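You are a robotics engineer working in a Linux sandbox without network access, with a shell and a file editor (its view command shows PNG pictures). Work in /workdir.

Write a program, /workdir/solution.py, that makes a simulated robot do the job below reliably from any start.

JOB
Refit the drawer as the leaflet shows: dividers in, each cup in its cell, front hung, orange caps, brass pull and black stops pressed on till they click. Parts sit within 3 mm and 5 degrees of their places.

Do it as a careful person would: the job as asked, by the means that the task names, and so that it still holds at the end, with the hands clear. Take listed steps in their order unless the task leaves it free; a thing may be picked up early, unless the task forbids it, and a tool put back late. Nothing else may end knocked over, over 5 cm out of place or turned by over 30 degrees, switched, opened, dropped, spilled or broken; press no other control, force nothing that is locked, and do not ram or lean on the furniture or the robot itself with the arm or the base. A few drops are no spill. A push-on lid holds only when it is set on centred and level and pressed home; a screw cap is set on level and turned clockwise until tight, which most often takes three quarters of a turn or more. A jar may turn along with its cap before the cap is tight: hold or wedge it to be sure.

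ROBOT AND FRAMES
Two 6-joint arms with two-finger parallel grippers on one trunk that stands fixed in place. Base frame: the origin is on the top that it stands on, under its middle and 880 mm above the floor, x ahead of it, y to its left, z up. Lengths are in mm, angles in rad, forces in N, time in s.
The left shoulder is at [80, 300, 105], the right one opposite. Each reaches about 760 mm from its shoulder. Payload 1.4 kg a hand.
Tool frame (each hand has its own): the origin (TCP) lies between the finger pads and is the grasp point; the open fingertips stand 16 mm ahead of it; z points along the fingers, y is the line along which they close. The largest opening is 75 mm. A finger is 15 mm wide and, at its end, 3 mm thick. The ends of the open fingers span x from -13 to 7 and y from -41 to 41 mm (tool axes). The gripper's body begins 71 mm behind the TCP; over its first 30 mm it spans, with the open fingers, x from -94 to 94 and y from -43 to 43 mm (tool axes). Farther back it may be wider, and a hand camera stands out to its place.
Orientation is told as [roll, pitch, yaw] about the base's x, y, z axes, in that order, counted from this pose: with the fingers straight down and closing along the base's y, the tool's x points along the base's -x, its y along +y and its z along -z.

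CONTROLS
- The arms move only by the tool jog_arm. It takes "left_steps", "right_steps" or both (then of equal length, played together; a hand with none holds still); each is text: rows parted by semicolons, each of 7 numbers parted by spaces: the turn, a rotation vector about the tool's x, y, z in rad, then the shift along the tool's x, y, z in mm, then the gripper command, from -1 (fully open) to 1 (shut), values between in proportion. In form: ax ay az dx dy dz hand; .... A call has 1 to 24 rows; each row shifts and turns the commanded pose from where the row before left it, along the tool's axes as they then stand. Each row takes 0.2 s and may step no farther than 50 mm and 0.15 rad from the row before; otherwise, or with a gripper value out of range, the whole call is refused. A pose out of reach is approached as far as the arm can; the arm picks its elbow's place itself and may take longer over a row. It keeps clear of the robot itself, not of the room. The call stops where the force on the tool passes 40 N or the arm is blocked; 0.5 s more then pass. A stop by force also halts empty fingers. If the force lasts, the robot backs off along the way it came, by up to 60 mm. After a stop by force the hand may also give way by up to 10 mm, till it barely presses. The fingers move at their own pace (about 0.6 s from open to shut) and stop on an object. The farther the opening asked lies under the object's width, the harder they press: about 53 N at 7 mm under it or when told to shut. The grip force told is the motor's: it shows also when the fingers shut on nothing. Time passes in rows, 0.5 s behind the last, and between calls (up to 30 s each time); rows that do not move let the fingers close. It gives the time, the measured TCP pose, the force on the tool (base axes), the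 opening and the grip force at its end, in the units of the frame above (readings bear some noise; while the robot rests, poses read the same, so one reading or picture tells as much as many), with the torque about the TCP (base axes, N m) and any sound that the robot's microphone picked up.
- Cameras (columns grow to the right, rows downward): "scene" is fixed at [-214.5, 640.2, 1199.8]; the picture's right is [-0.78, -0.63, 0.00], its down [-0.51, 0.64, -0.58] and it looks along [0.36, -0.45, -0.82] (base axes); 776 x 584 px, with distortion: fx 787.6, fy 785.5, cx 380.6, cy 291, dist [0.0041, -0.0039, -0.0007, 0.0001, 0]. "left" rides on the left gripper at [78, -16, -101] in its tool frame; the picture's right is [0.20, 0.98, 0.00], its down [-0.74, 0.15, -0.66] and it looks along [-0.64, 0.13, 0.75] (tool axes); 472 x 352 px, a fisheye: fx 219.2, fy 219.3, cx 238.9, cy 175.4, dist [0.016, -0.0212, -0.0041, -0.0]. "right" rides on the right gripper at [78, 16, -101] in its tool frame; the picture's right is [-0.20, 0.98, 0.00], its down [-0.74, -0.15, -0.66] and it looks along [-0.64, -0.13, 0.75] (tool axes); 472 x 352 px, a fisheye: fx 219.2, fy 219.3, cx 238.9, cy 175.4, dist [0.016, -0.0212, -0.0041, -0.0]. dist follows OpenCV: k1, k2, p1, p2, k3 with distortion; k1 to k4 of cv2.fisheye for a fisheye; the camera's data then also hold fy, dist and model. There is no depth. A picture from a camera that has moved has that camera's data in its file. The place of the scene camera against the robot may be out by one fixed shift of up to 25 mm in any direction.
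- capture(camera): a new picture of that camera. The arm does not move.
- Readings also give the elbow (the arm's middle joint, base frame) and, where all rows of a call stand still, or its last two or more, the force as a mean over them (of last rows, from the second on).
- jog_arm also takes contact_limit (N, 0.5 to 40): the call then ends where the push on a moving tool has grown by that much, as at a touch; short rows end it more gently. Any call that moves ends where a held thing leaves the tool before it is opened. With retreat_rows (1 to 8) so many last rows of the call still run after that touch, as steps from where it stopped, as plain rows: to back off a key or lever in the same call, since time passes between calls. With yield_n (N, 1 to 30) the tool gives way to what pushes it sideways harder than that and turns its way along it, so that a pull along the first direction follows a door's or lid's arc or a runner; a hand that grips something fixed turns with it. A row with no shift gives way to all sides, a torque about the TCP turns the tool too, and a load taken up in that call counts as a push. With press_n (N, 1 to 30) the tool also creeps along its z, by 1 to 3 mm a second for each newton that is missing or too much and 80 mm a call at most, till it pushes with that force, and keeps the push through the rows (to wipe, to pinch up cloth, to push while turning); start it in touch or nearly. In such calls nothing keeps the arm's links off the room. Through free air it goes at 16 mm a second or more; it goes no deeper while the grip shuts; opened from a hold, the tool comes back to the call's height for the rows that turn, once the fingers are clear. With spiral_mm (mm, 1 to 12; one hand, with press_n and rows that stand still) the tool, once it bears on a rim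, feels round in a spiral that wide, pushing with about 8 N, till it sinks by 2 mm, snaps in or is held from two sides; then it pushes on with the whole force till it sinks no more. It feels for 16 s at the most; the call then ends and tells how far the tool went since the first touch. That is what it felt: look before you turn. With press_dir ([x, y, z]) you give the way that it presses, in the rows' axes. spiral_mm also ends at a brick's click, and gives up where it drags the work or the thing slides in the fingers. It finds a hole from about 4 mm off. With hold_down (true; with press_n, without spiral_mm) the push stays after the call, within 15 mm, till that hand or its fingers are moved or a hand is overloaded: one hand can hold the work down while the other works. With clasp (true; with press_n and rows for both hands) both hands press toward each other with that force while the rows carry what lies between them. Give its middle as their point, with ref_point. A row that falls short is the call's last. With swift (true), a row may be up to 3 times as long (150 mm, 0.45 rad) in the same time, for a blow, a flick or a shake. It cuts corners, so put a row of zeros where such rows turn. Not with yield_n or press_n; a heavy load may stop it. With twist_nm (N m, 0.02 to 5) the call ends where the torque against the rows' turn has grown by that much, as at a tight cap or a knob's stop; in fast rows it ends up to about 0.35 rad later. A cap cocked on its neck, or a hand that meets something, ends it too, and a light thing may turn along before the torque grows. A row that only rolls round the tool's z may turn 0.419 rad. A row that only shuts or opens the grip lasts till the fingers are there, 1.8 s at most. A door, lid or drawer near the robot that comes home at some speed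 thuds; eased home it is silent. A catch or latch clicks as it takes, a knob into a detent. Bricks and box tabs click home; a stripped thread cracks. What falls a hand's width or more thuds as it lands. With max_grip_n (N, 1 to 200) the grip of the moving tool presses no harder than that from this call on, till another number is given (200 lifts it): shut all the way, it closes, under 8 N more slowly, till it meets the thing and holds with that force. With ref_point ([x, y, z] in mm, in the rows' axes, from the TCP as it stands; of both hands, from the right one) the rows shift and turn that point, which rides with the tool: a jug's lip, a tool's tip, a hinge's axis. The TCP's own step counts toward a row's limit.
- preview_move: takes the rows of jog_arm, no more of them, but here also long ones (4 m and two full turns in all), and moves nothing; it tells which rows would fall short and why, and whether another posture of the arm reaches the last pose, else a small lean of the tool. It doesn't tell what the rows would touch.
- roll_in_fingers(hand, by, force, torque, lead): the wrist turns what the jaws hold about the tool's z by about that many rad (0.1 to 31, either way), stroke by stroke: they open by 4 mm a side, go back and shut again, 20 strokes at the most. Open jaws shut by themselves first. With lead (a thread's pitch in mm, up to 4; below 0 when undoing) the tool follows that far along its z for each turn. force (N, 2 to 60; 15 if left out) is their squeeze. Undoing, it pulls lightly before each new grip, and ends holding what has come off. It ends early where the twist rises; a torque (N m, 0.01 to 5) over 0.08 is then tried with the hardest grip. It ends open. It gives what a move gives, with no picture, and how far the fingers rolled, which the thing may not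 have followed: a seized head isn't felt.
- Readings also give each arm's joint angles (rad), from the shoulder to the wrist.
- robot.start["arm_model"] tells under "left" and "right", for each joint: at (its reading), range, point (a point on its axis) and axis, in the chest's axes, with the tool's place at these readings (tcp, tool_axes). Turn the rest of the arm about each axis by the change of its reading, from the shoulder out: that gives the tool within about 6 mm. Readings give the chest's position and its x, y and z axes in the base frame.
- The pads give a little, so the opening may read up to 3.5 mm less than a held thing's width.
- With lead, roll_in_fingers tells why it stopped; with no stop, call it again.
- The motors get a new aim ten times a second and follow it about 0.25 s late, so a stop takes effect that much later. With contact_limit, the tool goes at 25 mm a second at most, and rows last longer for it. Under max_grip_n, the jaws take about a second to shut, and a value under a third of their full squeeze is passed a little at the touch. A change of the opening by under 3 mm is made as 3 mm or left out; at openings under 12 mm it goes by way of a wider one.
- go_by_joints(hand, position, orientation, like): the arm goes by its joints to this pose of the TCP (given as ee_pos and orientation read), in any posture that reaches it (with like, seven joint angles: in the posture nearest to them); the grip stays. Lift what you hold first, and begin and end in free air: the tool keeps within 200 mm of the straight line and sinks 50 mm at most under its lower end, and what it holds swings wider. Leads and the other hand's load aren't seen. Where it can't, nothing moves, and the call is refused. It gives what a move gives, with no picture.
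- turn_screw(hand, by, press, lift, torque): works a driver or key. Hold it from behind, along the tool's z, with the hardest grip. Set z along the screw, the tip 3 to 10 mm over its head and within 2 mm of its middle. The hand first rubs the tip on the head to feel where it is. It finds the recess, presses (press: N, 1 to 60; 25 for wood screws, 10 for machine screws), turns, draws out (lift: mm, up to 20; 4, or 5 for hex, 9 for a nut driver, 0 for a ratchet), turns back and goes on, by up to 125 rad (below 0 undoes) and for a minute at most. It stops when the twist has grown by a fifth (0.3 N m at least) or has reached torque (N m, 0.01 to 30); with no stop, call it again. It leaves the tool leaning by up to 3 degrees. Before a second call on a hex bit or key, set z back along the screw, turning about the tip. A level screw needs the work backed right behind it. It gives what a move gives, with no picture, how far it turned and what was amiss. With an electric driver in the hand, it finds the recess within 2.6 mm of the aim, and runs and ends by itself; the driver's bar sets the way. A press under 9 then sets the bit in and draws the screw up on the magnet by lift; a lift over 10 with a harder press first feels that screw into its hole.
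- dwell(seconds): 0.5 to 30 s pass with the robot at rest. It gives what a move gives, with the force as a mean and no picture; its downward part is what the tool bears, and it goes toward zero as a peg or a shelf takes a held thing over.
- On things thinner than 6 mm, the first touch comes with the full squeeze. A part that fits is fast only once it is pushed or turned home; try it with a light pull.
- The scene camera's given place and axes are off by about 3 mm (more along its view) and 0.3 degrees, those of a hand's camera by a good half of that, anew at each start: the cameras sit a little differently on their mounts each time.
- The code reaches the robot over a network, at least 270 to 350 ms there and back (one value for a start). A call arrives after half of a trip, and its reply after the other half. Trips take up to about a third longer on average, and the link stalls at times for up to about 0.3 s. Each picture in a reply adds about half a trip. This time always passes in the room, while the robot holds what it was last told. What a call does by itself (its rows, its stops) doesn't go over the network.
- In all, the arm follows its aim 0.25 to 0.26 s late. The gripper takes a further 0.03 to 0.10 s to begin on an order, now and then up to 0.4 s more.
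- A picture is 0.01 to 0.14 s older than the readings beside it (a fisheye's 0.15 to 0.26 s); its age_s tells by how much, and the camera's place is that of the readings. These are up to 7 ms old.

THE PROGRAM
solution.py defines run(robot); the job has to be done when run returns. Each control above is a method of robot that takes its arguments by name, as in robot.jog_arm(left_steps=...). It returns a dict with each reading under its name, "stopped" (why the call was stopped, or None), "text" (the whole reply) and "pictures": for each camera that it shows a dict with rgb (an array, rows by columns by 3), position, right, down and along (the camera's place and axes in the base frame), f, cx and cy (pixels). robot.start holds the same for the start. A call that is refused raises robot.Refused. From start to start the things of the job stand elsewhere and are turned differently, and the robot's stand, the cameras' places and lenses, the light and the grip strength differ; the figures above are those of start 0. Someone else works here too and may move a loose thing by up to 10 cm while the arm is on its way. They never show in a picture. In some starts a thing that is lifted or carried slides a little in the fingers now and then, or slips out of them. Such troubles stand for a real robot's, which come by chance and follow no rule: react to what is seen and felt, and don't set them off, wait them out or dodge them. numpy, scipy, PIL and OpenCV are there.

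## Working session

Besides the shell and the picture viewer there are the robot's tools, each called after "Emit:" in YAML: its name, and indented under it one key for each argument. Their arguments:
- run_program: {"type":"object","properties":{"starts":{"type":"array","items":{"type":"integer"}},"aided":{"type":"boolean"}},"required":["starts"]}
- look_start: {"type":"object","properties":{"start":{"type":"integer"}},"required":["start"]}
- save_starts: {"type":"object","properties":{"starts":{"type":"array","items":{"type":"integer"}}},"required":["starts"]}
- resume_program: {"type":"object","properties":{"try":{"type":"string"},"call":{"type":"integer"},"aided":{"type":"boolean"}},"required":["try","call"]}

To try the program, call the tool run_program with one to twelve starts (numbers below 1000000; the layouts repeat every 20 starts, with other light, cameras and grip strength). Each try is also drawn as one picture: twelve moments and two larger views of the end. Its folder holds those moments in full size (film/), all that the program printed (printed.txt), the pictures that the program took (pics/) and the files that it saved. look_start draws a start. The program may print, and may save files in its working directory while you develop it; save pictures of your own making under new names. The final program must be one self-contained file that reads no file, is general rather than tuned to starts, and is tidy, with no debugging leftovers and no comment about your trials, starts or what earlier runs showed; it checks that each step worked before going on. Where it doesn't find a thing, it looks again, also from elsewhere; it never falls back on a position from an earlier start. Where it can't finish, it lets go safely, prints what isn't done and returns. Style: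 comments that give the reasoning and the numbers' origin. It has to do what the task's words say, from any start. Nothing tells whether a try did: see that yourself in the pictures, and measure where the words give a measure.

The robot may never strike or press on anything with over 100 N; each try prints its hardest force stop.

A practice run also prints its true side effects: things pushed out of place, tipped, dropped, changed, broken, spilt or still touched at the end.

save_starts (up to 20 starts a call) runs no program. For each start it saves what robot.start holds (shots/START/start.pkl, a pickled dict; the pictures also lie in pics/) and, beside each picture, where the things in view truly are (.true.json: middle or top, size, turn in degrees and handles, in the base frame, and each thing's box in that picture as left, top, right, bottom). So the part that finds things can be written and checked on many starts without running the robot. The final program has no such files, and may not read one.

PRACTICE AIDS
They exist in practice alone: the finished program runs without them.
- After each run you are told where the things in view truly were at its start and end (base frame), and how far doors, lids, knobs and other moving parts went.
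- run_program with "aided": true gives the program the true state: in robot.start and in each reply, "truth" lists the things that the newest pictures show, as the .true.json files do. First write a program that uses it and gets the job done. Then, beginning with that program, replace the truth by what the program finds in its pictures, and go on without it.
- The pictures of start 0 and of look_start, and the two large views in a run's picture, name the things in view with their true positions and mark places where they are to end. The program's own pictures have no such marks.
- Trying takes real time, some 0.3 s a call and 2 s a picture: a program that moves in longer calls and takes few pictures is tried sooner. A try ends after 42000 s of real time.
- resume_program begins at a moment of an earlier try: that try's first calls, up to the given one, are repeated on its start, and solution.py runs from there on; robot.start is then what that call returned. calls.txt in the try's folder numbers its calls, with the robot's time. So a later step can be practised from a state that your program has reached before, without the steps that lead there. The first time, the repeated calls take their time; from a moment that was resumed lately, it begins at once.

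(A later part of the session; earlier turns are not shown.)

```bash
cd /workdir; cat src/e_bench.py
```

```text
# ---------------------------------------------------------------- looking and planning

LIMIT_MARGIN = 0.07     # rad kept from the joints' limits, for the commands that run ahead
TRANSIT_ROOM = 14       # mm kept from everything on fast moves
GOOD_VIEW, FAIR_VIEW = 0.33, 0.26   # shares of the edges found; a wrong pose gets up to about 0.2
PART_SURE, PART_SEEN = 0.42, 0.24   # the same for a part


def resting_doubt(part, shift, lengthwise=0.5):
    """A part that stands on something can hardly tilt or change its height. Only a long one's
    short ends tell its place along its length, so the doubt that way has its own factor.
    A round one's turn is left as it is."""
    shifts = shift * np.where(part.size[:2] > 100, lengthwise, 1)
    turn = shift / part.size.max() if len(part.turns) <= 2 else 0.001
    return spread_of((*shifts, 0.4), (0.004, 0.004, turn), upright(0, 0, 0, yaw_of(part.pose))[:3, :3])


def exposure(paths, poses):
    """The length of paths on which a part is carried, each step weighted by the harm if it fell:
    from high up, off the board, or into or close to the drawer, where a hand has little room."""
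    places = poses[..., :3, 3]
    steps = np.maximum(norm(np.diff(places, axis=-2), axis=-1), np.abs(np.diff(paths, axis=-2)).max(-1) * 250)
    x, y, z = np.moveaxis(places[..., 1:, :], -1, 0)
    inside = np.max([np.minimum(x + 122, 175 - np.abs(y)), np.minimum(x - 124, 200 - np.abs(y)),
                     np.abs(y) - 430, x - 210], 0)
    return (steps * (np.clip(1 + inside / 30, 0, 1) + z / 300)).sum(-1)


class Bench:
    """What is known of the kit and both arms, and how to look and move among it."""

    def __init__(self, robot, parts):
        self.arms = self.left, self.right = Arm(robot, "left"), Arm(robot, "right")
        self.drawer, self.board, self.leaflet = make_drawer(), make_board(), make_leaflet()
        self.fixed = [self.drawer, self.board, self.leaflet]
        self.parts = parts

    def other(self, arm):
        return self.right if arm is self.left else self.left

    def present(self):
        """The things whose places are known."""
        return self.fixed + [part for part in self.parts if part.found]

    def obstacles(self, arm, but=()):
        """The solids around an arm, not counting its own hand."""
        things = self.present() + self.other(arm).bodies()
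        return solids_of([thing for thing in things if thing not in but])

    def screens(self, arm, part):
        """What may hide a part's edges from an arm's camera, the part itself included."""
        return np.concatenate([self.obstacles(arm, but=[part]), part.solids()])

    def no_go(self, arm):
        """The obstacles, and the 100 mm round each part that someone may have shifted."""
        solids = [self.obstacles(arm, but=[arm.load])]
        for part in self.parts:
            if part.found and part.movable and not part.placed and part is not arm.load:
                zone, (x, y, z) = Thing("zone"), part.pose[:3, 3]
                zone.block((x - 130, x + 130), (y - 130, y + 130), (0, z + part.size[2]), spacing=300)
                solids.append(zone.solids())
        return np.concatenate(solids)

    # -- pictures

    def look(self, arm):
        """Take a picture, and correct the arm's model by where the known things are in it."""
        rgb = arm.snap()
        spread = arm.camera_spread()
        view = View(arm.lens, arm.camera(), arm.mask, rgb)
        fit, pose, information = self.locate(arm, view, spread)
        if fit < GOOD_VIEW:
            # Try from other poses that the doubt allows; this is how the kit is first found.
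            start, tries = view.pose, 60 if spread[0, 0] > 10 ** 2 else 6
            for step in RNG.multivariate_normal(np.zeros(6), spread, tries):
                view.pose = motion(step, start[:3, 3]) @ start
                fit, pose, information = max((fit, pose, information),
                                             self.locate(arm, view, spread), key=lambda f: f[0])
                if fit >= GOOD_VIEW:
                    break
        view.located = fit >= FAIR_VIEW
        if view.located:
            arm.learn(pose, information)
        view.pose, view.arm = pose if view.located else arm.camera(), arm
        return view

    def locate(self, arm, view, spread):
        """The camera's pose that fits the picture best, searched near the view's present one."""
        landmarks = self.fixed + [part for part in self.parts if part.known]
        solids, pose = self.obstacles(arm), view.pose
        # One search reaches about 8 mm and 0.04 rad; after a long step, search again.
        scale = np.minimum(1, np.array([8, 8, 8, 0.04, 0.04, 0.04]) / np.sqrt(np.diag(spread)))
        spread = spread * np.outer(scale, scale)
        for _ in range(1 if scale.min() == 1 else 2):
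            sights = [(view, view.visible_edges(landmarks, solids))]
            step, information, matched, total = register(sights, view.pose[:3, 3], spread)
            view.pose = inv(motion(step, view.pose[:3, 3])) @ view.pose
        view.pose, pose = pose, view.pose
        return matched.sum() / (total.sum() + 10), pose, information     # a few edges fit anywhere

    def measure(self, part, views, spread):
        """Fit a part's pose to the views; spread is the doubt about it. Gives how well it fits."""
        sights = [(view, view.visible_edges([part], self.screens(view.arm, part))) for view in views]
        edges = np.concatenate([np.zeros((0, 2, 3))] + [edges for _, edges in sights])
        step, _, matched, total = register(sights, part.pose[:3, 3], spread)
        self.put(part, motion(step, part.pose[:3, 3]) @ part.pose)
        # Of the edges that aren't there, less than a quarter seem to be found.
        filled = self.filled(part, views)
        part.evidence = matched.sum() * filled - total.sum() / 4
        # Long edges fit a wrong part, place or way round too; ends, notches and brackets don't.
        across = np.abs(unit(edges[:, 1] - edges[:, 0]) @ part.pose[:3, part.size.argmax()]) < 0.9
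        shares = matched.sum() / (total.sum() + 0.5), matched[across].sum() / (total[across].sum() + 1)
        return np.mean(shares) * filled

    def filled(self, part, views):
        """The share of a coloured part's outline that shows its hue rather than the wood's.
        Among dividers and other cups, a cup's plain edges alone fit in wrong poses too."""
        own = [True]
        for view in views if len(part.dyed) else ():
            colours = view.colours(carry(part.pose, part.dyed), self.obstacles(view.arm, but=[part]))
            misses = norm((colours[:, None] - [part.colour * LIT, COLOURS["birch"]])[..., :2], axis=2)
            own += list(misses[:, 0] < misses[:, 1])
        return np.mean(own)

    def put(self, part, pose):
        part.pose = pose
        for arm in self.arms:
            if arm.load is part:
                arm.in_hand = inv(arm.hand.pose) @ pose

    def search(self, part, views, spread, tries=16):
        """Measure from several first guesses and keep the best, since one edge looks like the next."""
        start, fits = part.pose, []
        sizes, axes = np.linalg.eigh(spread[:3, :3])
        sideways = np.pad((1.5 * np.sqrt(sizes) * axes).T[1:], ((0, 0), (0, 3)))
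        for step in [np.zeros(6), *sideways, *-sideways, *RNG.multivariate_normal(np.zeros(6), spread, tries)]:
            part.pose = motion(step, start[:3, 3]) @ start
            self.measure(part, views, spread / 4)
            fit = self.measure(part, views, spread / 16)
            away = gap(start, part.pose)
            fits.append((fit - away @ inv(spread) @ away / 300, fit, part.pose, part.evidence))
        _, fit, pose, part.evidence = max(fits, key=lambda one: one[0])
        self.put(part, pose)
        return fit

    def vacant(self, part):
        """Whether a part may be where it is thought: on something, and in nothing else that is known."""
        others = [thing for thing in self.present() if thing is not part]
        foot = carry(part.pose, part.foot + part.size * (0, 0, 0.5))
        foot[:, 2] = carry(part.pose, part.skin)[:, 2].min()
        if room(foot, solids_of(others)).max() > max(part.stands) + 2:
            return False
        others = [thing for thing in others if thing is not part.holders]
        edges = carry(raised(part.pose, 4), np.linspace(part.lines[:, 0], part.lines[:, 1], 5))
        skins = np.vstack([carry(thing.pose, thing.skin) for thing in others])
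        return (room(carry(part.pose, part.patches), solids_of(others)).min() > 3
                and room(edges, solids_of(others)).min() > -2.5 and room(skins, part.solids()).min() > -6)

    def either_way(self, part, pose, views, tries):
        """Fit a standing part near pose. Which way round it stands is told by the evidence,
        not by the share of edges found: the wrong way round, those that don't fit may be hidden."""
        ways = []
        for stance in part.stances + part.falls * part.fell:
            part.pose = pose @ stance
            if not self.vacant(part):
                continue
            if tries:
                fit = self.search(part, views, resting_doubt(part, 4, 3), tries)
            else:
                self.measure(part, views, resting_doubt(part, 4, 3))
                fit = self.measure(part, views, resting_doubt(part, 1, 3))
            ways.append((part.evidence, fit, part.pose))
        _, fit, part.pose = max(ways, key=lambda way: way[0], default=(0, 0, pose))
        return fit

    def hunches(self, part, views, ground, count):
        """Where such a part may stand at this height: by the outline of its top, its colour, then
        all its edges. Gives for each place its merit, the edges' fit, the pose and the views of it."""
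        top = part.lines[(part.lines[..., 2] > part.lines[..., 2].max() - 1.5).all(1)]
        yaws = np.arange(0, np.pi, 3 * CELL / part.size.max()) if len(part.turns) <= 2 else [0]
        places = matches(edge_map(views, ground + top[..., 2].mean()), top, yaws, count)
        solids, last, hunches = solids_of(self.present()), part.pose, []
        colours = np.array([part.colour] + [part.colour * LIT] * part.fell)
        # What has slipped out of the fingers is likeliest right under its last place.
        for x, y, yaw, score in places + [(*last[:2, 3], yaw_of(last), places[0][3])]:
            pose = upright(x, y, ground, yaw)
            patches = carry(pose, part.patches)
            near = [view for view in views if view.detail(patches).mean() > 0.15]
            strangeness = norm((colour_at(patches, near, solids) - colours) / COLOUR_SCATTER, axis=1).min()
            fit = strangeness < 3.5 and self.either_way(part, pose, near, 0)
            if fit:
                hunches.append((fit + score / 2 - strangeness / 50, fit, pose, near))
        part.pose = last
        return hunches

    def detect(self, twins, views, grounds):
        """Find parts of one kind that stand at one of these heights, the plainest first."""
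        count = 20 + 8 * len(twins)
        hunches = [hunch for ground in grounds for hunch in self.hunches(twins[0], views, ground, count)]
        for part in twins:
            solids, finds = solids_of(self.present()), [(-np.inf, part.pose)]
            hunches = [hunch for hunch in hunches if room(carry(hunch[2], part.patches), solids).min() > 3]
            for merit, rough, pose, near in sorted(hunches, key=lambda hunch: -hunch[0])[:5]:
                fit = self.either_way(part, pose, near, 6)
                if fit > part.least_fit and self.vacant(part):
                    finds.append((merit - rough + fit, part.pose))
            part.pose = max(finds, key=lambda find: find[0])[1]
            part.found = part.known = len(finds) > 1

    def blot(self, part, views):
        """The largest patch that has a part's colour in most views, as points some 30 mm over the board."""
        grid = np.mgrid[-280:300:6, -560:560:6, 45:46] * 1.0
        points = grid.reshape(3, -1).T
        votes = np.full(len(points), -0.1)
        for view in views:
            solids = self.obstacles(view.arm, but=[part])
            shown = view.shows(points, solids)
            alike = norm((view.colours(points[shown], solids) - part.colour) / COLOUR_SCATTER, axis=1) < 2
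            votes[shown] += view.detail(points[shown]) * (alike - 0.55)
        patches = label(votes.reshape(grid.shape[1:]) > 0)[0].ravel()
        return points[patches == np.bincount(patches, minlength=2)[1:].argmax() + 1]

    def detect_toppled(self, part, views):
        """Find a slab that is long along its y, however it leans or lies and whatever it rests on."""
        blot, centre, fits = self.blot(part, views), frame(part.size * (0, 0, 0.5)), []
        if len(blot) < 60:      # even edgewise it covers three times as many
            return
        x, y, _ = np.linalg.svd(blot - blot.mean(0), full_matrices=False)[2][0]
        heading = upright(*blot.mean(0), np.arctan2(-x, y))
        doubt = spread_of((10, 14, 7), (0.03, 0.15, 0.03), heading[:3, :3])
        views = sorted(views, key=lambda view: view.detail(blot) @ view.shows(blot, self.drawer.solids()))[-4:]
        for way, tilt in itertools.product(EITHER_WAY, np.radians(range(-90, 91, 30))):
            pose = heading @ way @ frame(turn=(0, tilt, 0)) @ inv(centre)
            part.pose = raised(pose, BOARD - carry(pose, part.skin)[:, 2].min())
            self.search(part, views, doubt, 8)
            fits.append((part.evidence, part.pose))
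        # Its outline fits four ways round, of which some would put its brackets into the ground.
        finds = [(-np.inf, 0, part.pose)]
        for _, pose in sorted(fits, key=lambda fit: fit[0])[-3:]:
            for part.pose in pose @ centre @ frame(turn=np.pi * np.eye(4, 3)) @ inv(centre):
                fit = self.search(part, views, doubt / 4, 6)
                if room(carry(part.pose, part.skin), solids_of([self.board, self.drawer])).min() > -4:
                    finds.append((part.evidence, fit, part.pose))
        _, fit, part.pose = max(finds, key=lambda find: find[0])
        part.found = part.known = fit > PART_SURE

    def postures(self, arm, tools, works=()):
        """Those of the tool poses that an arm can take in free air, and its angles there.

        The other hand is to have room at its tool poses in works.
        """
        angles, other = arm.solve(tools), self.other(arm)
        usable = np.flatnonzero(arm.margin(angles) > LIMIT_MARGIN)
        usable = usable[arm.elbow_room(angles[usable]) > 10]
        skins = carry(tools[usable], arm.hand.skin)
        clear = room(skins, self.no_go(arm)).min(1) > TRANSIT_ROOM + 6
        for work in [other.hand.pose, *works]:
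            solids = solids_of([other.hand, other.forearm]) @ other.hand.pose @ inv(work)
            clear &= room(skins, solids).min(1) > 50
        return tools[usable[clear]], angles[usable[clear]]

    def look_from(self, arm, choices, works=()):
        """Look from the first of these postures that there is a way to."""
        other = self.other(arm)
        for angles in choices[:12]:
            path = self.route(arm, angles)
            if path is not None and len(works):
                # The other hand is to have 15 mm to spare, for its commands run ahead of it.
                nearer = frame(15 * unit(arm.tool(angles)[:3, 3] - works[0, :3, 3]))
                work = other.solve(nearer @ works, other.angles)
                if not arm.can_follow(path, other, work[other.margin(work) > 0]):
                    continue
            if path is not None:
                self.travel(arm, path)
                return self.look(arm)
        raise Setback("the %s arm finds no place to look from" % arm.side)

    def view_of(self, arm, part, spread, views=(), works=()):
        """Look at a part from where that adds most to the views of it."""
        count, centre = 3000, carry(part.pose, part.size[None] * (0, 0, 0.5))[0]
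        for farthest in (320, 320, 350, 400):
            tools = hand_pose((0, 0, 0), RNG.uniform(-np.pi, np.pi, count), RNG.uniform(-0.3, 0.7, count))
            # The part is to appear beside or below the fingers.
            spots = unit(RNG.uniform((-1.1, -0.7, 1), (1.1, 0.4, 1), (count, 3)))
            spots *= RNG.uniform(130, farthest, (count, 1))
            tools[:, :3, 3] = centre - carry(tools @ arm.seat(), spots[:, None])[:, 0]
            # Each arm stays on its own side, so that they never cross.
            tools, angles = self.postures(arm, tools[(tools[:, 1, 3] - centre[1]) * arm.sign > -60], works)
            if len(tools) >= 15:
                break
            count *= 2
        solids = {one: self.screens(one, part) for one in self.arms}

        def told(view, owner):
            slopes, _, weight = view.slopes(view.visible_edges([part], solids[owner]), part.pose[:3, 3])
            return slopes.T @ (slopes * weight[:, None])

        known, costs = inv(spread) + sum(told(view, view.arm) for view in views), []
        for tool, way in zip(tools, norm(angles - arm.angles, axis=1)):
            doubt = np.diag(inv(known + told(View(arm.lens, tool @ arm.seat(), arm.mask), arm)))
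            error = np.sqrt(doubt[:3].sum() + doubt[3:].sum() * (part.size.max() / 3) ** 2)
            costs.append(error * (1 + 0.15 * way))
        return self.look_from(arm, angles[np.argsort(costs)], works)

    def scout(self, arm, spots, views):
        """Look down on the spots that the views have shown least, from above all parts."""
        count = 2500
        points = RNG.uniform((-190, -30, 145), (200, 420, 190), (count, 3)) * (1, arm.sign, 1)
        tools, angles = self.postures(arm, hand_pose(points, RNG.uniform(-np.pi, np.pi, count),
                                                     RNG.uniform(-0.3, 0.4, count)))
        solids, rim = solids_of(self.fixed), self.drawer.lines.mean(1)[::4]
        shown = np.reshape([view.detail(spots) * view.shows(spots, solids) for view in views], (-1, len(spots)))
        eyes, gains = np.reshape([view.pose[:3, 3] for view in views], (-1, 3)), []
        for tool, way in zip(tools, norm(angles - arm.angles, axis=1)):
            view = View(arm.lens, tool @ arm.seat(), arm.mask)
            # A second picture from nearly the same place tells little.
            seen = (0.4 + 4 * np.exp(-norm(eyes - view.pose[:3, 3], axis=1) / 50)) @ shown
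            gain = np.sqrt(seen + view.detail(spots) * view.shows(spots, solids)) - np.sqrt(seen)
            # Without the drawer in it, a picture cannot be located.
            gains.append(gain.sum() * min(view.shows(rim, solids).sum() / 30, 1) ** 2 / (1 + 0.1 * way))
        return self.look_from(arm, angles[np.argsort(gains)[::-1]])

    # -- routes

    def route(self, arm, goal):
        """A path of angles to goal that keeps hand and load clear, or None.

        It is the straight one, bent by two sine waves per joint, which a random search adapts.
        A load is carried low, and round the drawer rather than over it.
        """
        skin, solids, start = arm.skin(), self.no_go(arm), arm.angles
        span = norm(goal - start)
        # It is checked about every 15 mm of the fastest point's way, so that no corner is cut.
        sweep = carry(arm.tool(np.linspace(start, goal, 8)), skin)
        way = norm(np.diff(sweep, axis=0), axis=2).max(1).sum()
        shares = np.linspace(0, 1, int(way / 15) + 10)[:, None]
        waves = np.sin(np.pi * shares * (1, 2))
        direct = start + shares * (goal - start)
        low = np.minimum(arm.limits[0] + LIMIT_MARGIN, np.minimum(start, goal))
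        high = np.maximum(arm.limits[1] - LIMIT_MARGIN, np.maximum(start, goal))

        def spare(tools, paths, points):
            return np.stack([room(carry(tools, points), solids).min(-1) - TRANSIT_ROOM,
                             arm.elbow_room(paths) / 2], -1)

        # Where an end is tight, the path may be as tight near that end.
        ends = np.minimum(spare(arm.tool(direct[[0, -1]]), direct[[0, -1]], skin) - 1, 0)
        fade = np.clip(1 - shares * span / 0.5, 0, 1)
        allowed = np.minimum(ends[0] * fade, ends[1] * fade[::-1])
        bends, scatter = np.zeros((1, 2, 6)), np.array([0.25, 0.2, 0.2, 0.25, 0.2, 0.45])
        # With a load, a safe way is first sought in quick rounds, each with an eighth of the points.
        # Its first guesses include the way that is straight in space, which keeps the load level.
        quick = 56 if arm.load else 0
        if arm.load:
            line = arm.solve(straight(*arm.tool(direct[[0, -1]]), shares), direct)
            bends = np.vstack([bends, [np.linalg.pinv(waves) @ np.nan_to_num(line - direct)]])
        for number, shrink in enumerate(np.geomspace(1, 0.15, quick + 9)):
            paths = np.clip(direct + waves @ bends, low, high)
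            tools = arm.tool(paths)
            short = np.maximum(allowed - spare(tools, paths, skin[number % 8::8] if number < quick else skin), 0)
            costs = short.mean((1, 2)) + 0.2 * norm(bends, axis=(1, 2))
            if arm.load:
                costs += short.max((1, 2)) / 4 + exposure(paths, tools @ arm.in_hand) / 200
            order = np.argsort(costs)
            if number >= quick and short[order[0]].max() < 1:
                break
            best = bends[order[:4]]
            noise = RNG.normal(size=(32, 2, 6)) * shrink * scatter * [[1], [0.5]]
            bends = np.concatenate([best, best[RNG.integers(len(best), size=32)] + noise])
        path, short = paths[order[0], 1:], short[order[0]]
        return path if short[:, 0].max() < TRANSIT_ROOM / 3 and arm.can_follow(path) else None

    def travel(self, arm, path):
        if path is None:
            raise Setback("the %s arm finds no clear way" % arm.side)
        if not arm.synced:
            arm.sync()
        arm.follow(path, arm.load.speed if arm.load else FAST, settle=1)

    def go(self, arm, angles):
        if norm(angles - arm.angles) > 0.03:
            self.travel(arm, self.route(arm, angles))

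    def headroom(self, arm, tool, least):
        """How far above a tool pose fast moves may begin or end, as far as the arm reaches."""
        heights = least + np.arange(0, 130, 10)
        tools = frame(np.outer(heights, (0, 0, 1))) @ tool
        usable = np.logical_and.accumulate(arm.margin(arm.solve(tools)) > LIMIT_MARGIN)
        clear = room(carry(tools, arm.skin()), self.obstacles(arm, but=[arm.load])).min(1)
        return heights[np.argmax(usable * np.clip(clear, 0, TRANSIT_ROOM))]

    def descend(self, arm, tool):
        """Go to a tool pose; where it is tight there, from straight above."""
        height = self.headroom(arm, tool, 0)
        self.go(arm, arm.solve(raised(tool, height)))
        if height:
            arm.slide(tool, 50, settle=1)

    def rise(self, arm, least):
        arm.lift(self.headroom(arm, arm.tool(), least))

    def send_home(self, arm):
        """Bring a hand home, if it is empty and there is a way."""
        if not arm.load and norm(arm.home - arm.angles) > 0.1:
            path = self.route(arm, arm.home)
            if path is not None:
                self.travel(arm, path)

    def make_way(self):
        """Bring the empty hands home. One may be able to leave only after the other."""
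        for arm in self.arms * 2:
            self.send_home(arm)
```

```bash
cd /workdir; cat src/f_skills.py
```

```text
# ---------------------------------------------------------------- handling

HARDEST_PUSH = 36       # N as read; at 40 the robot stops by itself
ATTEMPTS = 12           # at each step of the job
RELAY_COST = 4          # what a second grip counts, against the strains of a single one


def held_doubt(arm, slide=2.0, turn=0.03):
    """A held part can slide and turn only in the plane of the pads; it turns about their middle."""
    hand, lever = arm.hand.pose, np.eye(6)
    lever[:3, 3:] = np.cross(np.eye(3), arm.load.pose[:3, 3] - carry(hand, np.array([[0, 0, 6.0]]))).T
    return lever @ spread_of((slide, 0.8, slide), (0.008, turn, 0.006), hand[:3, :3]) @ lever.T


def sideways_doubt(arm):
    """One camera cannot tell how far off a small part is, so that stays as it was when taken."""
    ray = unit(arm.load.pose[:3, 3] - arm.camera()[:3, 3])
    spread = spread_of([1.5] * 3, [0.003] * 3)
    spread[:3, :3] -= (1.5 ** 2 - 0.1 ** 2) * np.outer(ray, ray)
    return spread


def offset(part, pose):
    """How far the part's marks are from where pose would put them."""
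    return carry(part.pose, part.marks) - carry(pose, part.marks)


class Fitter(Bench):

    # -- choosing an arm and a grip

    def strains(self, arm, part, hands, low, high, pressing=False):
        """For each pair of poses of a part and each hand on it (pose, opening): a cost of working
        between the two, which grows near a joint's limit and near things, or is endless."""
        poses, openings = (np.array(column) for column in zip(*hands))
        tools = (np.stack([low, high])[:, :, None] @ poses).reshape(2, -1, 4, 4)
        angles, openings = arm.solve(tools), np.tile(openings, len(low))
        margin, other = arm.margin(angles).min(0), self.other(arm)
        solids = self.obstacles(arm, but=[part, part.holders, other.hand, other.forearm])
        solids[solids[..., 2] < -0.99, 3] = -1e4    # the hand comes from above, so it gets under nothing
        costs = np.full(len(openings), np.inf)
        for opening in set(openings):
            usable = np.flatnonzero((openings == opening) & (margin > LIMIT_MARGIN))
            # The place of the fingers' ends is known best; the rest of the hand needs more room.
            skin = arm.shape(opening).skin
            rooms = room(carry(tools[0, usable], skin), solids)
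            clear = np.stack([rooms[:, skin[:, 2] > -30].min(1), rooms[:, skin[:, 2] <= -30].min(1) / 4])
            tight = np.maximum(10 - arm.elbow_room(angles[:, usable]).min(0), 0)
            # Far out, the arm is soft and its errors grow, and it is too weak to press things home.
            far = np.maximum(norm(tools[0, usable, :2, 3] - arm.pedestal.pose[:2, 3], axis=1) - 400, 0)
            # Beyond the drawer's other side it is in the other arm's way.
            across = np.maximum(-tools[0, usable, 1, 3] * arm.sign - 130, 0)
            cost = (0.02 / (margin[usable] - 0.05) + tight / 20 + far / (6 if pressing else 120)
                    + across / 10 + (1.5 / np.maximum(clear, 0.3)).sum(0))
            costs[usable] = np.where(clear.min(0) > 0.3, cost, np.inf)
        return costs.reshape(len(low), -1)

    def snags(self, arm, part, grip):
        """A further cost of taking a part with a grip: the camera must see it from there, and
        close to the arm's own base the robot has the last word."""
        tool = part.pose @ grip.taking
        eye = (raised(tool, 20) @ arm.seat())[:3, 3]
        unseen = hidden(carry(part.pose, part.patches) - (0, 0, 7), eye, self.obstacles(arm, but=[part]))
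        cost = 10 * (unseen.mean() > 0.5)
        if arm.elbow_room(arm.solve(tool)) > 15:
            return cost
        if arm.asked_opening != grip.wide:
            arm.set_opening(grip.wide)      # the robot judges by the fingers as they stand
        # The commands run ahead of the hand, so the pose should be allowed some mm nearer too.
        inward = unit((arm.pedestal.pose[:3, 3] - tool[:3, 3]) * (1, 1, 0))
        for spare, risk in ((16, 0), (12, 0.7), (8, 2), (4, 4), (0, 8)):
            if arm.can_take(frame(spare * inward) @ np.array([raised(tool, 35), tool])):
                return cost + risk
        return np.inf

    def resting_places(self, part, count):
        """Random free poses for a part: on its side of the board, or on the table ahead of the drawer."""
        around = self.fixed + [one for one in self.parts if one.found and not one.placed and one is not part]
        solids, rests = solids_of(around + [self.front] * self.front.placed), []
        foot = part.foot + 6 * np.sign(part.foot) - (0, 0, 1)
        for _ in range(int(part.size.max() / 12)):      # a long part fits in few places
            places = np.vstack([RNG.uniform((-147, 170, BOARD), (200, 430, BOARD), (2000, 3)),
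                                RNG.uniform((-230, -105, 0), (-180, 105, 0), (400, 3))])
            places[:, 1] *= np.sign(part.pose[1, 3])
            poses = frame(places, RNG.uniform(-np.pi, np.pi, (len(places), 1)) * (0, 0, 1))
            # It needs 6 mm more ground than the least, and 13 mm to everything else.
            poses = poses[room(carry(poses, foot), self.board.solids()).max(1) < 0]
            for points in (part.marks, part.skin[::3]):
                poses = poses[room(carry(poses, points) + (0, 0, 13), solids).min(1) > 12.9]
            rests += list(poses)
        return RNG.permutation(np.reshape(rests, (-1, 4, 4)))[:count]

    def choose_move(self, part, goal, direct):
        """The arm, grip and pose for a part's next move, and whether that pose is its goal.

        Where no single grip serves, or direct is false, the part is put down to be taken anew.
        """
        goals = part.alike(goal)

        def taking(arm, grips, poses):
            hands = [(grip.taking, grip.wide) for grip in grips]
            costs = self.strains(arm, part, hands, poses, raised(poses, part.lift)) + [grip.cost for grip in grips]
            return np.where(np.outer(poses[:, 2, 2] < 0.97, [grip.level for grip in grips]), np.inf, costs)

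        def fitting(arm, grips):
            hands = [(grip.pose, grip.narrow) for grip in grips]
            return self.strains(arm, part, hands, goals, goals @ part.entry[0], bool(part.pokes))

        def first_allowed(moves, limit):
            for cost, arm, grip, pose, final in sorted(moves, key=lambda move: move[0])[:30]:
                stations = np.array([pose @ part.entry[0] if final else raised(pose, part.lift), raised(pose, -8)])
                if cost < limit and arm.can_take(stations @ grip.pose):
                    return arm, grip, pose, final

        def ways_to_take(grips):
            for arm in self.arms:
                costs = taking(arm, grips, part.pose[None])[0]
                costs[np.argsort(costs)[120:]] = np.inf
                costs += [cost < np.inf and self.snags(arm, part, grip) for cost, grip in zip(costs, grips)]
                usable = np.argsort(costs)[:np.isfinite(costs).sum()]
                if len(usable):
                    yield arm, [grips[i] for i in usable], costs[usable]

        held = [(arm, [Grip(inv(arm.in_hand), arm.grip.width)], [0]) for arm in self.arms if arm.load is part]
        takes = held or list(ways_to_take(part.grips))
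        directs = [(cost, arm, grips[grip], goals[turn], True) for arm, grips, take in takes
                   for (turn, grip), cost in np.ndenumerate(take + fitting(arm, grips))]
        move = first_allowed(directs * direct, RELAY_COST)
        if move:
            return move
        if all(costs[0] > 2 * RELAY_COST for _, _, costs in takes):
            takes += ways_to_take(part.odd_grips(1500) + part.rescue_grips)
        plain = sorted(part.grips, key=lambda grip: grip.cost)[:48]
        rests = self.resting_places(part, 12000 // len(plain))
        if part.pose[2, 2] < 0.5 and part.falls:
            fall = max(part.falls, key=lambda fall: np.abs(fall[2, :3]) @ np.abs(part.pose[2, :3]))
            rests = np.vstack([rests, rests[rests[:, 2, 3] == BOARD] @ fall])
        # Where it could be taken from there but not fitted, one more relay is reckoned with.
        onward = np.min([taking(arm, plain, rests) + np.minimum(fitting(arm, plain).min(0), 5 * RELAY_COST)
                         for arm in self.arms], (0, 2))
        # A long part is hard to swing round.
        onward += RELAY_COST + norm(gap(rests, goal)[:, 3:], axis=1) * part.size.max() / 2000
        relays, rests, onward = [], part.alike(rests), np.repeat(onward, len(goals))
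        for arm, grips, take in takes:
            hands = [(grip.pose, grip.wide) for grip in grips[:48 // len(goals)]]
            costs = self.strains(arm, part, hands, rests, raised(rests, part.lift)) + take[:len(hands)]
            relays += [(cost + onward[rest], arm, grips[grip], rests[rest], False)
                       for (rest, grip), cost in np.ndenumerate(costs)]
        for moves in (relays + directs * direct, relays, directs):
            move = first_allowed(moves, np.inf)
            if move:
                return move
        part.found = bool(held)     # perhaps it was mistaken
        raise Setback("no grip on the %s can be reached" % part.name)

    # -- taking and letting go

    def pick(self, arm, part, grip):
        """Grip the part and lift it clear of its neighbours."""
        grip.cost += 1      # should this fail, another grip gets its turn
        # From so far above the grip, the tips clear the part's top by 6 mm.
        above = carry(part.pose, part.skin)[:, 2].max() - (part.pose @ grip.taking)[2, 3] + TIPS + 6
        arm.set_opening(grip.wide, max_grip_n=200)
        self.descend(arm, raised(part.pose @ grip.taking, above + 14))
        part.known = False
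        for _ in range(3):
            expected = part.pose
            arm.approach([raised(expected @ grip.taking, above)])
            seen = self.search(part, [self.look(arm)], resting_doubt(part, 4)) > part.least_fit
            part.found = seen and np.abs(offset(part, expected)).max() < 6
            if part.found or not seen:
                break
        if not part.found:
            raise Setback("the %s is not where it was" % part.name)
        tool, arm.grip, arm.work = part.pose @ grip.taking, grip, part
        arm.approach([raised(tool, above), tool], speed=24)
        arm.relax()
        if arm.hand.pose[2, 3] > tool[2, 3] + 6:
            raise Setback("the fingers do not come down over the %s" % part.name)
        arm.set_opening(0, max_grip_n=part.squeeze)
        if not arm.holds(part):
            part.found = False
            raise Setback("the fingers missed the %s" % part.name)
        # The pads have centred and squared it; only an offset in their plane is left.
        away = gap(np.eye(4), inv(tool) @ arm.tool()) * (1, 0, 1, 0, 1, 0)
        arm.load, arm.in_hand = part, inv(grip.pose @ frame(away[:3], away[3:]))
        grip.cost -= 1
        arm.update_bodies()
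        self.rise(arm, part.lift)

    def release(self, arm):
        """Let go without pressing, and lift the fingertips clear of the part."""
        part, arm.load = arm.load, None
        arm.relax()
        arm.set_opening(arm.grip.narrow, max_grip_n=200)
        self.rise(arm, part.lift)

    def set_down(self, arm, pose):
        """Stand the held part on a free place."""
        part = arm.load
        self.descend(arm, raised(pose, part.lift) @ inv(arm.in_hand))
        arm.slide(raised(pose, 20) @ inv(arm.in_hand), 60)
        self.track(arm, [self.look(arm)])
        arm.approach([raised(pose, h) @ inv(arm.in_hand) for h in (8, -5)], free=False)
        self.release(arm)
        part.pose = motion(gap(pose, part.pose) * (1, 1, 0, 0, 0, 1), pose[:3, 3]) @ pose
        part.found = self.search(part, [self.look(arm)], resting_doubt(part, 4), 4) > part.least_fit

    def put_away(self, arm):
        """Get rid of the held part: on a free place if one can be reached, else on what is below."""
        part, hand = arm.load, [(inv(arm.in_hand), arm.grip.narrow)]
        rests = self.resting_places(part, 500)
        costs = self.strains(arm, part, hand, rests, raised(rests, part.lift))[:, 0]
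        if np.isfinite(costs).any():
            return self.set_down(arm, rests[costs.argmin()])
        under = self.obstacles(arm, but=[part])
        drop = next(h for h in range(0, 500, 2) if room(carry(raised(part.pose, -h), part.skin), under).min() < 1)
        arm.slide(raised(arm.tool(), -drop - 2), SLOW, free=False)
        self.release(arm)
        part.found = False

    # -- fitting

    def track(self, arm, views):
        """Measure how the held part lies in the hand; search farther if it may have slid."""
        part = arm.load
        if not arm.holds(part):
            raise Setback("the %s has left the fingers" % part.name)
        if part.small:
            # Its few edges would fit in many places, so it is not searched for, and it is
            # kept in the pads' middle.
            self.measure(part, views, sideways_doubt(arm))
            arm.learn_seat()
            middle = frame((0, -(arm.in_hand @ arm.grip.pose)[1, 3], 0))
            return self.put(part, arm.hand.pose @ middle @ arm.in_hand)
        fit = self.measure(part, views, held_doubt(arm))
        for slide, turn, tries in ((4, 0.06, 4), (8, 0.25, 26)):
            before, evidence = part.pose, part.evidence
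            if fit < PART_SURE:
                better = self.search(part, views, held_doubt(arm, slide, turn), tries)
                # A wrong pose may fit a larger share of fewer edges, so a long jump needs evidence.
                if better > fit + 0.03 and part.evidence > evidence + norm(gap(before, part.pose)[:3]) / 6:
                    fit = better
                else:
                    self.put(part, before)
                    part.evidence = evidence
        if fit > PART_SURE and len(views) > 1:
            arm.learn_seat()

    def watch(self, arm):
        self.track(arm, [self.look(one) for one in ([arm] if arm.load.small else self.arms)])

    def align(self, arm, pose):
        """Hold the part at pose, and learn from there how it lies in the hand."""
        for _ in range(4):
            arm.approach([pose @ inv(arm.in_hand)])
            self.watch(arm)
            if np.abs(offset(arm.load, pose) * (1, 1, 0.5)).max() < 1.6:
                return

    def stir(self, arm, pose):
        """Press lightly and move the held part round pose, first toward its lower side.

        Its friction keeps it some 4 mm behind the command.
        """
        part = arm.load
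        shares = np.linspace(0, 1, 25)
        turns = np.arctan2(-part.pose[2, 1], -part.pose[2, 0]) + np.r_[0, shares * 4 * np.pi, 0]
        spiral = np.r_[0.8, 0.5 + shares / 2, 0] * [np.cos(turns), np.sin(turns), 0 * turns]
        poses = pose @ frame(spiral.T * (*part.sway, 0))
        arm.follow(arm.reach(poses @ inv(arm.in_hand)), SLOW, push=2.0, free=False)

    def lower(self, arm, goal):
        """Take the held part in along its entry and on down. Gives False where it is held up."""
        part, entered = arm.load, goal @ arm.load.entry[-1]

        def height():
            return offset(part, goal)[:, 2].max()

        arm.approach(goal @ part.entry[1:] @ inv(arm.in_hand), free=False)
        if height() > part.gate - 4:
            arm.slide(entered @ inv(arm.in_hand), SLOW, push=3.0, free=False)
        # A part that catches at one end turns in the fingers, which only a picture tells.
        self.watch(arm)
        if part.pokes:
            # A push fit is not stirred, for its stud would lever it round in the fingers.
            too_low = part.gate - height()
            arm.slide(raised(goal, 2) @ inv(arm.in_hand), SLOW, push=8.0, free=False)
            on = np.abs(offset(part, goal)).max() < 4 or part.snapped
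            if part.small and not on and abs(too_low) < 3.5 and height() > part.gate - 5:
                # It stands on the stud's top, whose height tells how far from the camera it is.
                ray = part.pose[:3, 3] - arm.camera()[:3, 3]
                self.put(part, frame(ray * too_low / ray[2]) @ part.pose)
            return on
        if height() > part.gate - 3:
            self.stir(arm, entered)
            self.watch(arm)
            if height() > part.gate - 3:
                return False
        while height() > 2.5:
            before = height()
            arm.slide(raised(goal, max(before - 14, 0)) @ inv(arm.in_hand), SLOW, push=part.drag, free=False)
            if height() > max(before - 3, 6):
                self.stir(arm, raised(goal, height() - 3))
            if height() > before - 3:
                break
        return height() < 6     # nothing is left to catch on so low

    def press(self, part):
        """Push a part that sits on its stud home with the shut fingertips, harder until it snaps.

        In the grip it would slide from about 23 N on.
        """
        hands, pose = [(poke.pose, 0) for poke in part.pokes], part.pose
        pokes = [(cost + poke.cost, arm, poke) for arm in self.arms for poke, cost
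                 in zip(part.pokes, self.strains(arm, part, hands, pose[None], raised(pose, 30)[None], True)[0])]
        _, arm, poke = min(pokes, key=lambda one: one[0])
        poke.cost += 0.5        # should this fail, another gets its turn
        tool, arm.work = pose @ poke.pose, part
        arm.set_opening(0)
        self.descend(arm, raised(tool, 30))
        for _ in range(2):
            arm.approach([raised(tool, 10)])
            self.look(arm)
        arm.approach([raised(tool, 10), tool], free=False)
        angles = arm.reach([tool])
        for force in range(6, 62, 4):
            # The links bend by about 1 mm for each 4 N; deeper than that, the tips have slid off.
            slid = arm.tool()[2, 3] < tool[2, 3] - 7 - force / 4
            if part.snapped or slid or arm.force[2] > HARDEST_PUSH:
                break
            arm.follow(angles, 5, push=force, free=False)
        arm.relax()
        self.rise(arm, 30)

    def insert(self, arm, goal):
        """Bring the held part to its goal, while the other hand's camera watches."""
        part, helper = arm.load, self.other(arm)
        self.descend(arm, goal @ part.entry[0] @ inv(arm.in_hand))
        view = self.look(arm)
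        self.track(arm, [view])
        if not part.small:
            helper.set_opening(0)
            works = np.array([goal @ part.entry[1], goal, raised(goal, part.lift)]) @ inv(arm.in_hand)
            self.view_of(helper, part, held_doubt(arm), [view], works)
        # Where the middle fails, four points round it are tried, farther out at each go.
        angles = RNG.uniform(0, np.pi) + np.array([0, 0.5, 1, 1.5]) * np.pi
        ring = np.stack([np.cos(angles), np.sin(angles), 0 * angles], 1) * (1.3 + 0.7 * part.goes)
        for aim in [goal, goal, *frame(ring) @ goal]:
            self.align(arm, aim @ part.entry[1])
            if self.lower(arm, aim):
                return self.release(arm)
            arm.relax()
            arm.lift(max(part.entry[1, 2, 3] - offset(part, goal)[:, 2].mean(), 0) + 3)
        raise Setback("the %s does not go in" % part.name)

    def seated(self, part, goal):
        """Tell by the cameras whether a part that was let go sits in its place."""
        goals = part.alike(goal)
        goal, doubt = goals[norm(gap(goals, part.pose)[:, 3:], axis=1).argmin()], spread_of([2] * 3, [0.02] * 3)
        arms = sorted(self.arms, key=lambda arm: arm.work is not part)
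        views = [self.look(arm) for arm in arms[:2 - part.small]]
        for arm in (None, *arms):
            if arm:
                views.append(self.view_of(arm, part, doubt, views))
            part.found = self.search(part, views, doubt, 2) > PART_SEEN
            errors = offset(part, goal)
            # Grooves, cells and studs let it come down so far only in its place.
            down = errors[:, 2].mean() < (4.5 if part.pokes else 2.5)
            if part.snapped or (part.found and down and np.abs(errors).max() < 4.5):
                part.pose, part.found = goal, True
                return True
        return False

    def recover(self):
        """After a setback: tell what the hands still hold, and bring them up into free air."""
        for arm in self.arms:
            if arm.load and arm.load.snapped:
                self.release(arm)
            if arm.load and not arm.holds(arm.load):
                arm.load.found, arm.load.fell, arm.load = False, True, None
            if not arm.load and arm.asked_opening == 0 and arm.opening > 1:
                arm.set_opening(min(arm.opening + 9, 75), max_grip_n=200)
        for arm in [arm for arm in self.arms if not self.withdraw(arm)]:
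            self.send_home(self.other(arm))     # it may be in the way
            self.withdraw(arm)

    def withdraw(self, arm):
        """Lift a hand that is low or was stopped. Gives False where it is stopped on the way."""
        try:
            if arm.hand.pose[2, 3] < 130 or not arm.synced:
                arm.lift(max(135 - arm.hand.pose[2, 3], 25))
        except Setback as setback:
            self.note(setback)
            return False
        return True

    def advance(self, part, goal):
        """Bring a part one station nearer to its goal."""
        if part.placed:
            return
        held = any(arm.load for arm in self.arms)
        if not held and part.found and norm(part.pose[:3, 3] - goal[:3, 3]) < 10:
            if self.seated(part, goal):
                if part.pokes and not part.snapped:
                    self.make_way()
                    self.press(part)
                part.known = part.placed = part.snapped or not part.pokes
                return
        self.make_way()
        if not part.found:
            self.find(part)
        # A grip that has failed twice is given up.
        part.goes = part.goes + 1 if held else 0
        if part.goes > 2:
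            return self.put_away(self.left if self.left.load else self.right)
        arm, grip, pose, final = self.choose_move(part, goal, part.goes < 2)
        if not held:
            self.pick(arm, part, grip)
        (self.insert if final else self.set_down)(arm, pose)

    def install(self, part, goal):
        """Bring a part to its goal. With a second grip and a press that takes three stations."""
        for _ in range(6):
            self.advance(part, goal)
            if part.placed:
                return self.secure()
        raise Setback("the %s is not in its place" % part.name)

    def secure(self):
        """After a pop one of the push fits is loose, and it is the one that snaps when pressed again."""
        if not any(arm.popped for arm in self.arms):
            return
        self.left.popped = self.right.popped = False
        for part in self.parts:
            if part.placed and part.pokes:
                part.snapped, goal = False, part.pose
                if self.seated(part, goal):
                    self.make_way()
                    self.press(part)
                else:
                    part.placed = part.known = False
                    self.persist(self.install, part, goal)
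                if part.snapped:
                    return

    def persist(self, step, *arguments):
        """Do a step. After a setback, get clear and take it up again."""
        for attempt in range(ATTEMPTS):
            try:
                if attempt:
                    self.recover()
                return step(*arguments)
            except TROUBLES as setback:
                self.note(setback)
        raise Setback("one step failed %d times" % ATTEMPTS)

    def note(self, setback):
        print("Setback: %s." % setback)
```

```bash
cd /workdir; cat src/g_job.py; cat dev/t49.py; cat mk.py
```

```text
# ---------------------------------------------------------------- the job

CUP_COLOURS = ("red", "blue", "yellow", "white")
FRONT_PLACE = upright(-121, 0, RIM - BRACKET_UNDERSIDE)
CAP_SEAT = FRONT_PLACE[2, 3] + BRACKET_TOP


class Job(Fitter):

    def __init__(self, robot):
        self.front = make_front()
        parts = [self.front]
        parts += [make_divider("short divider", 206, LONG_GROOVES, 0) for _ in SHORT_GROOVES]
        parts += [make_divider("long divider", 306, SHORT_GROOVES, 36) for _ in LONG_GROOVES]
        parts += [make_cup(colour) for colour in CUP_COLOURS] + [make_pull()]
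        parts += [make_plug("orange cap", "orange", 16, 16, FRONT_STUD_TOP - CAP_SEAT) for _ in FRONT_STUDS]
        parts += [make_plug("black stop", "black", 18, 14, BACK_STUD_TOP - RIM) for _ in BACK_STUDS]
        super().__init__(robot, parts)
        self.plan = {}

    def survey(self):
        """Find the kit and its parts with both hand cameras, and read the leaflet."""
        views = []
        for part in self.parts:
            part.found = part.known = False
        for arm in self.arms:
            arm.sync()
            arm.set_opening(0)
            arm.slide(raised(arm.tool(), 20), 60)
            arm.follow([arm.solve(hand_pose((0, 190 * arm.sign, 165), -1.4 * arm.sign, 0.1))], FAST)
            views.append(self.look(arm))
            self.go(arm, arm.solve(hand_pose((-20, 70 * arm.sign, 150), -0.3 * arm.sign, 0.15)))
            views.append(self.look(arm))
            arm.home = arm.solve(hand_pose((0, 300 * arm.sign, 160), 0, 0.1))
            spots = np.mgrid[-140:210:25, 190:441:25, 50:51].reshape(3, -1).T * (1., arm.sign, 1)
            for _ in range(5):
                views.append(self.scout(arm, spots, views))
            self.go(arm, arm.home)
        # The largest first, since a short divider's edges also fit on a long one.
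        for kind in dict.fromkeys(part.name for part in sorted(self.parts, key=lambda part: -part.size.max())):
            twins = [part for part in self.parts if part.name == kind]
            self.detect(twins, views, BOARD + np.array(twins[0].stands))
        self.read_plan(views)
        for part in self.parts:
            if part.found:
                part.holders.pose = part.pose
                self.fixed.append(part.holders)

    def read_plan(self, views):
        """Tell from the leaflet's plan which cell each cup belongs in."""
        patch = np.array(list(itertools.product((-10, 0, 10), repeat=2)))
        on_sheet = PLAN_MIDDLE + PLAN_SCALE * (CELLS[:, None] + patch)[..., ::-1]
        points = carry(self.leaflet.pose, np.insert(on_sheet, 0, -0.5, axis=2))
        for _ in range(4):
            hues = np.array([colour_at(cell, views, solids_of(self.fixed))[:2] for cell in points])
            hues -= np.median(hues, 0)      # most cells show the bare wood, in the same light
            for colour in CUP_COLOURS:
                printed = 0.55 * np.subtract(COLOURS[colour], COLOURS["birch"])[:2]     # print is paler
                misses = norm(hues - printed, axis=1)
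                if misses.min() < norm(printed) / 2:
                    self.plan[colour] = CELLS[misses.argmin()]
            if len({tuple(cell) for cell in self.plan.values()}) == len(CUP_COLOURS):
                return
            self.plan, views = {}, [self.scout(self.right, points[:, 4], views) for _ in range(2)]
        raise Setback("the leaflet's plan cannot be read")

    def find(self, part):
        """Look for a part round where it last was, then over the whole board and the table before it."""
        spots, views = np.mgrid[-240:210:25, -437:440:25, 50:51].reshape(3, -1).T * 1.0, []
        distances = norm(spots[:, :2] - part.pose[:2, 3], axis=1)
        near = spots[distances < distances.min() + 130]
        for spots, arms in ((near, [self.left if near[:, 1].mean() > 0 else self.right]), (spots, self.arms)):
            for arm in arms:
                arm.set_opening(0)      # shut fingers hide the least
                views += [self.scout(arm, spots, views) for _ in range(3 + len(arms) // 2)]
                self.make_way()
            self.detect([part], views, [*BOARD + np.array(part.stands), 0, FLOOR])
            if part.rescue_grips and not part.found:
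                self.detect_toppled(part, views)
            if part.found:
                return
        part.fell = True
        raise Setback("the %s cannot be found" % part.name)

    def steps(self):
        """The leaflet's order: each step is a method and its arguments."""
        def fit(kind, goal):
            spare = [part for part in self.parts if part.name == kind and not part.placed]
            return self.install, max(spare, key=lambda part: part.found), goal

        yield self.survey,
        for x in LONG_GROOVES:
            yield fit("long divider", upright(x, 0, FLOOR, np.pi / 2))
        for y in SHORT_GROOVES:
            yield fit("short divider", upright(0, y, FLOOR))
        # From the back, so that the hands reach over no cup. A held cup seems about 1 mm nearer
        # to the hand's camera than it is, and would catch on the divider behind its cell.
        for colour, (x, y) in sorted(self.plan.items(), key=lambda entry: -entry[1][0]):
            yield fit(colour + " cup", upright(x - 0.8, y, FLOOR))
        yield fit("front", FRONT_PLACE)
        for x, y in FRONT_STUDS:
            yield fit("orange cap", upright(x, y, CAP_SEAT))
        yield fit("brass pull", FRONT_PLACE @ frame((-PULL_HOLES, 0, 85 - PULL_SEAT)))
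        for x, y in BACK_STUDS:
            yield fit("black stop", upright(x, y, RIM))

    def finish(self):
        """Put down what a hand still holds, bring the hands clear and tell what is left to do."""
        for _ in range(3):
            try:
                self.recover()
                for arm in self.arms:
                    if arm.load:
                        self.put_away(arm)
                # They end beside the drawer and turned to it, so that their cameras show the work.
                for arm in self.arms:
                    arm.home = arm.solve(hand_pose((0, 280 * arm.sign, 160), -1.0 * arm.sign, 0.2))
                self.make_way()
                break
            except TROUBLES as setback:
                self.note(setback)
        left = [part.name for part in self.parts if not part.placed]
        print("Not fitted: %s." % ", ".join(left) if left else "The drawer is refitted.")


def run(robot):
    job = Job(robot)
    try:
        for step in job.steps():
            job.persist(*step)
    except Setback as setback:
        print("Giving up, since %s." % setback)
    job.finish()
exec(open('/workdir/dev/ld.py').read())
R=Run(sys.argv[1]); job=R.job; p=job.front; ims=[]
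def tr(P): c=carry(P,np.array([[17.5,0,46]]))[0]; return '%s yaw %.1f tilt %.1f slope %.1f'%(np.round(c+(297,0,0),1),np.degrees(np.arctan2(P[1,1],P[0,1])),np.degrees(np.arctan2(-P[2,0],P[2,2])),np.degrees(P[2,1]))
for ab in sys.argv[2:]:
    a,b=map(int,ab.split('-')); ns=[n for n in R.looks if a<n<=b]; R.at(ns[-1])
    for x in job.arms: x.angles=x.home; x.update_bodies(); x.hand.pose=raised(x.hand.pose,900)
    V=[R.view(n) for n in ns]; t=time.time(); job.detect_toppled(p,V)
    print(ab,len(V),p.found,tr(p.pose),'%.0fs'%(time.time()-t),[int(f[0]) for f in job.dbg[0]],[(round(float(f[1]),2),int(f[0])) for f in job.dbg[1][1:]])
    ims.append(R.overlay(V[-1],[p],1))
sheet(ims,3)
# mk.py final | mk.py dev STEPS [resume_run step] [-v] [-xFILE]
import sys,glob,pickle,zlib,base64
a=[x for x in sys.argv[1:] if not x.startswith('-')]
src=''.join(open(f).read() for f in sorted(glob.glob('src/*.py')))
if a[0]=='dev':
    res=''
    if len(a)>2:
        st=pickle.load(open(glob.glob('runs/%s*/log.pkl'%a[2])[0],'rb'))['states'][int(a[3])]; print('resume at call',pickle.loads(st)['n']); res=base64.b64encode(zlib.compress(st)).decode()
    src+=open('dev/wrap.py').read()+'\nSTEPS=%s\nVERBOSE=%s\nRESUME=%r\n'%(a[1],'-v' in sys.argv,res)
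    for x in sys.argv:
        if x.startswith('-x'): src+=open(x[2:]).read()
compile(src,'s','exec'); open('solution.py','w').write(src)
```

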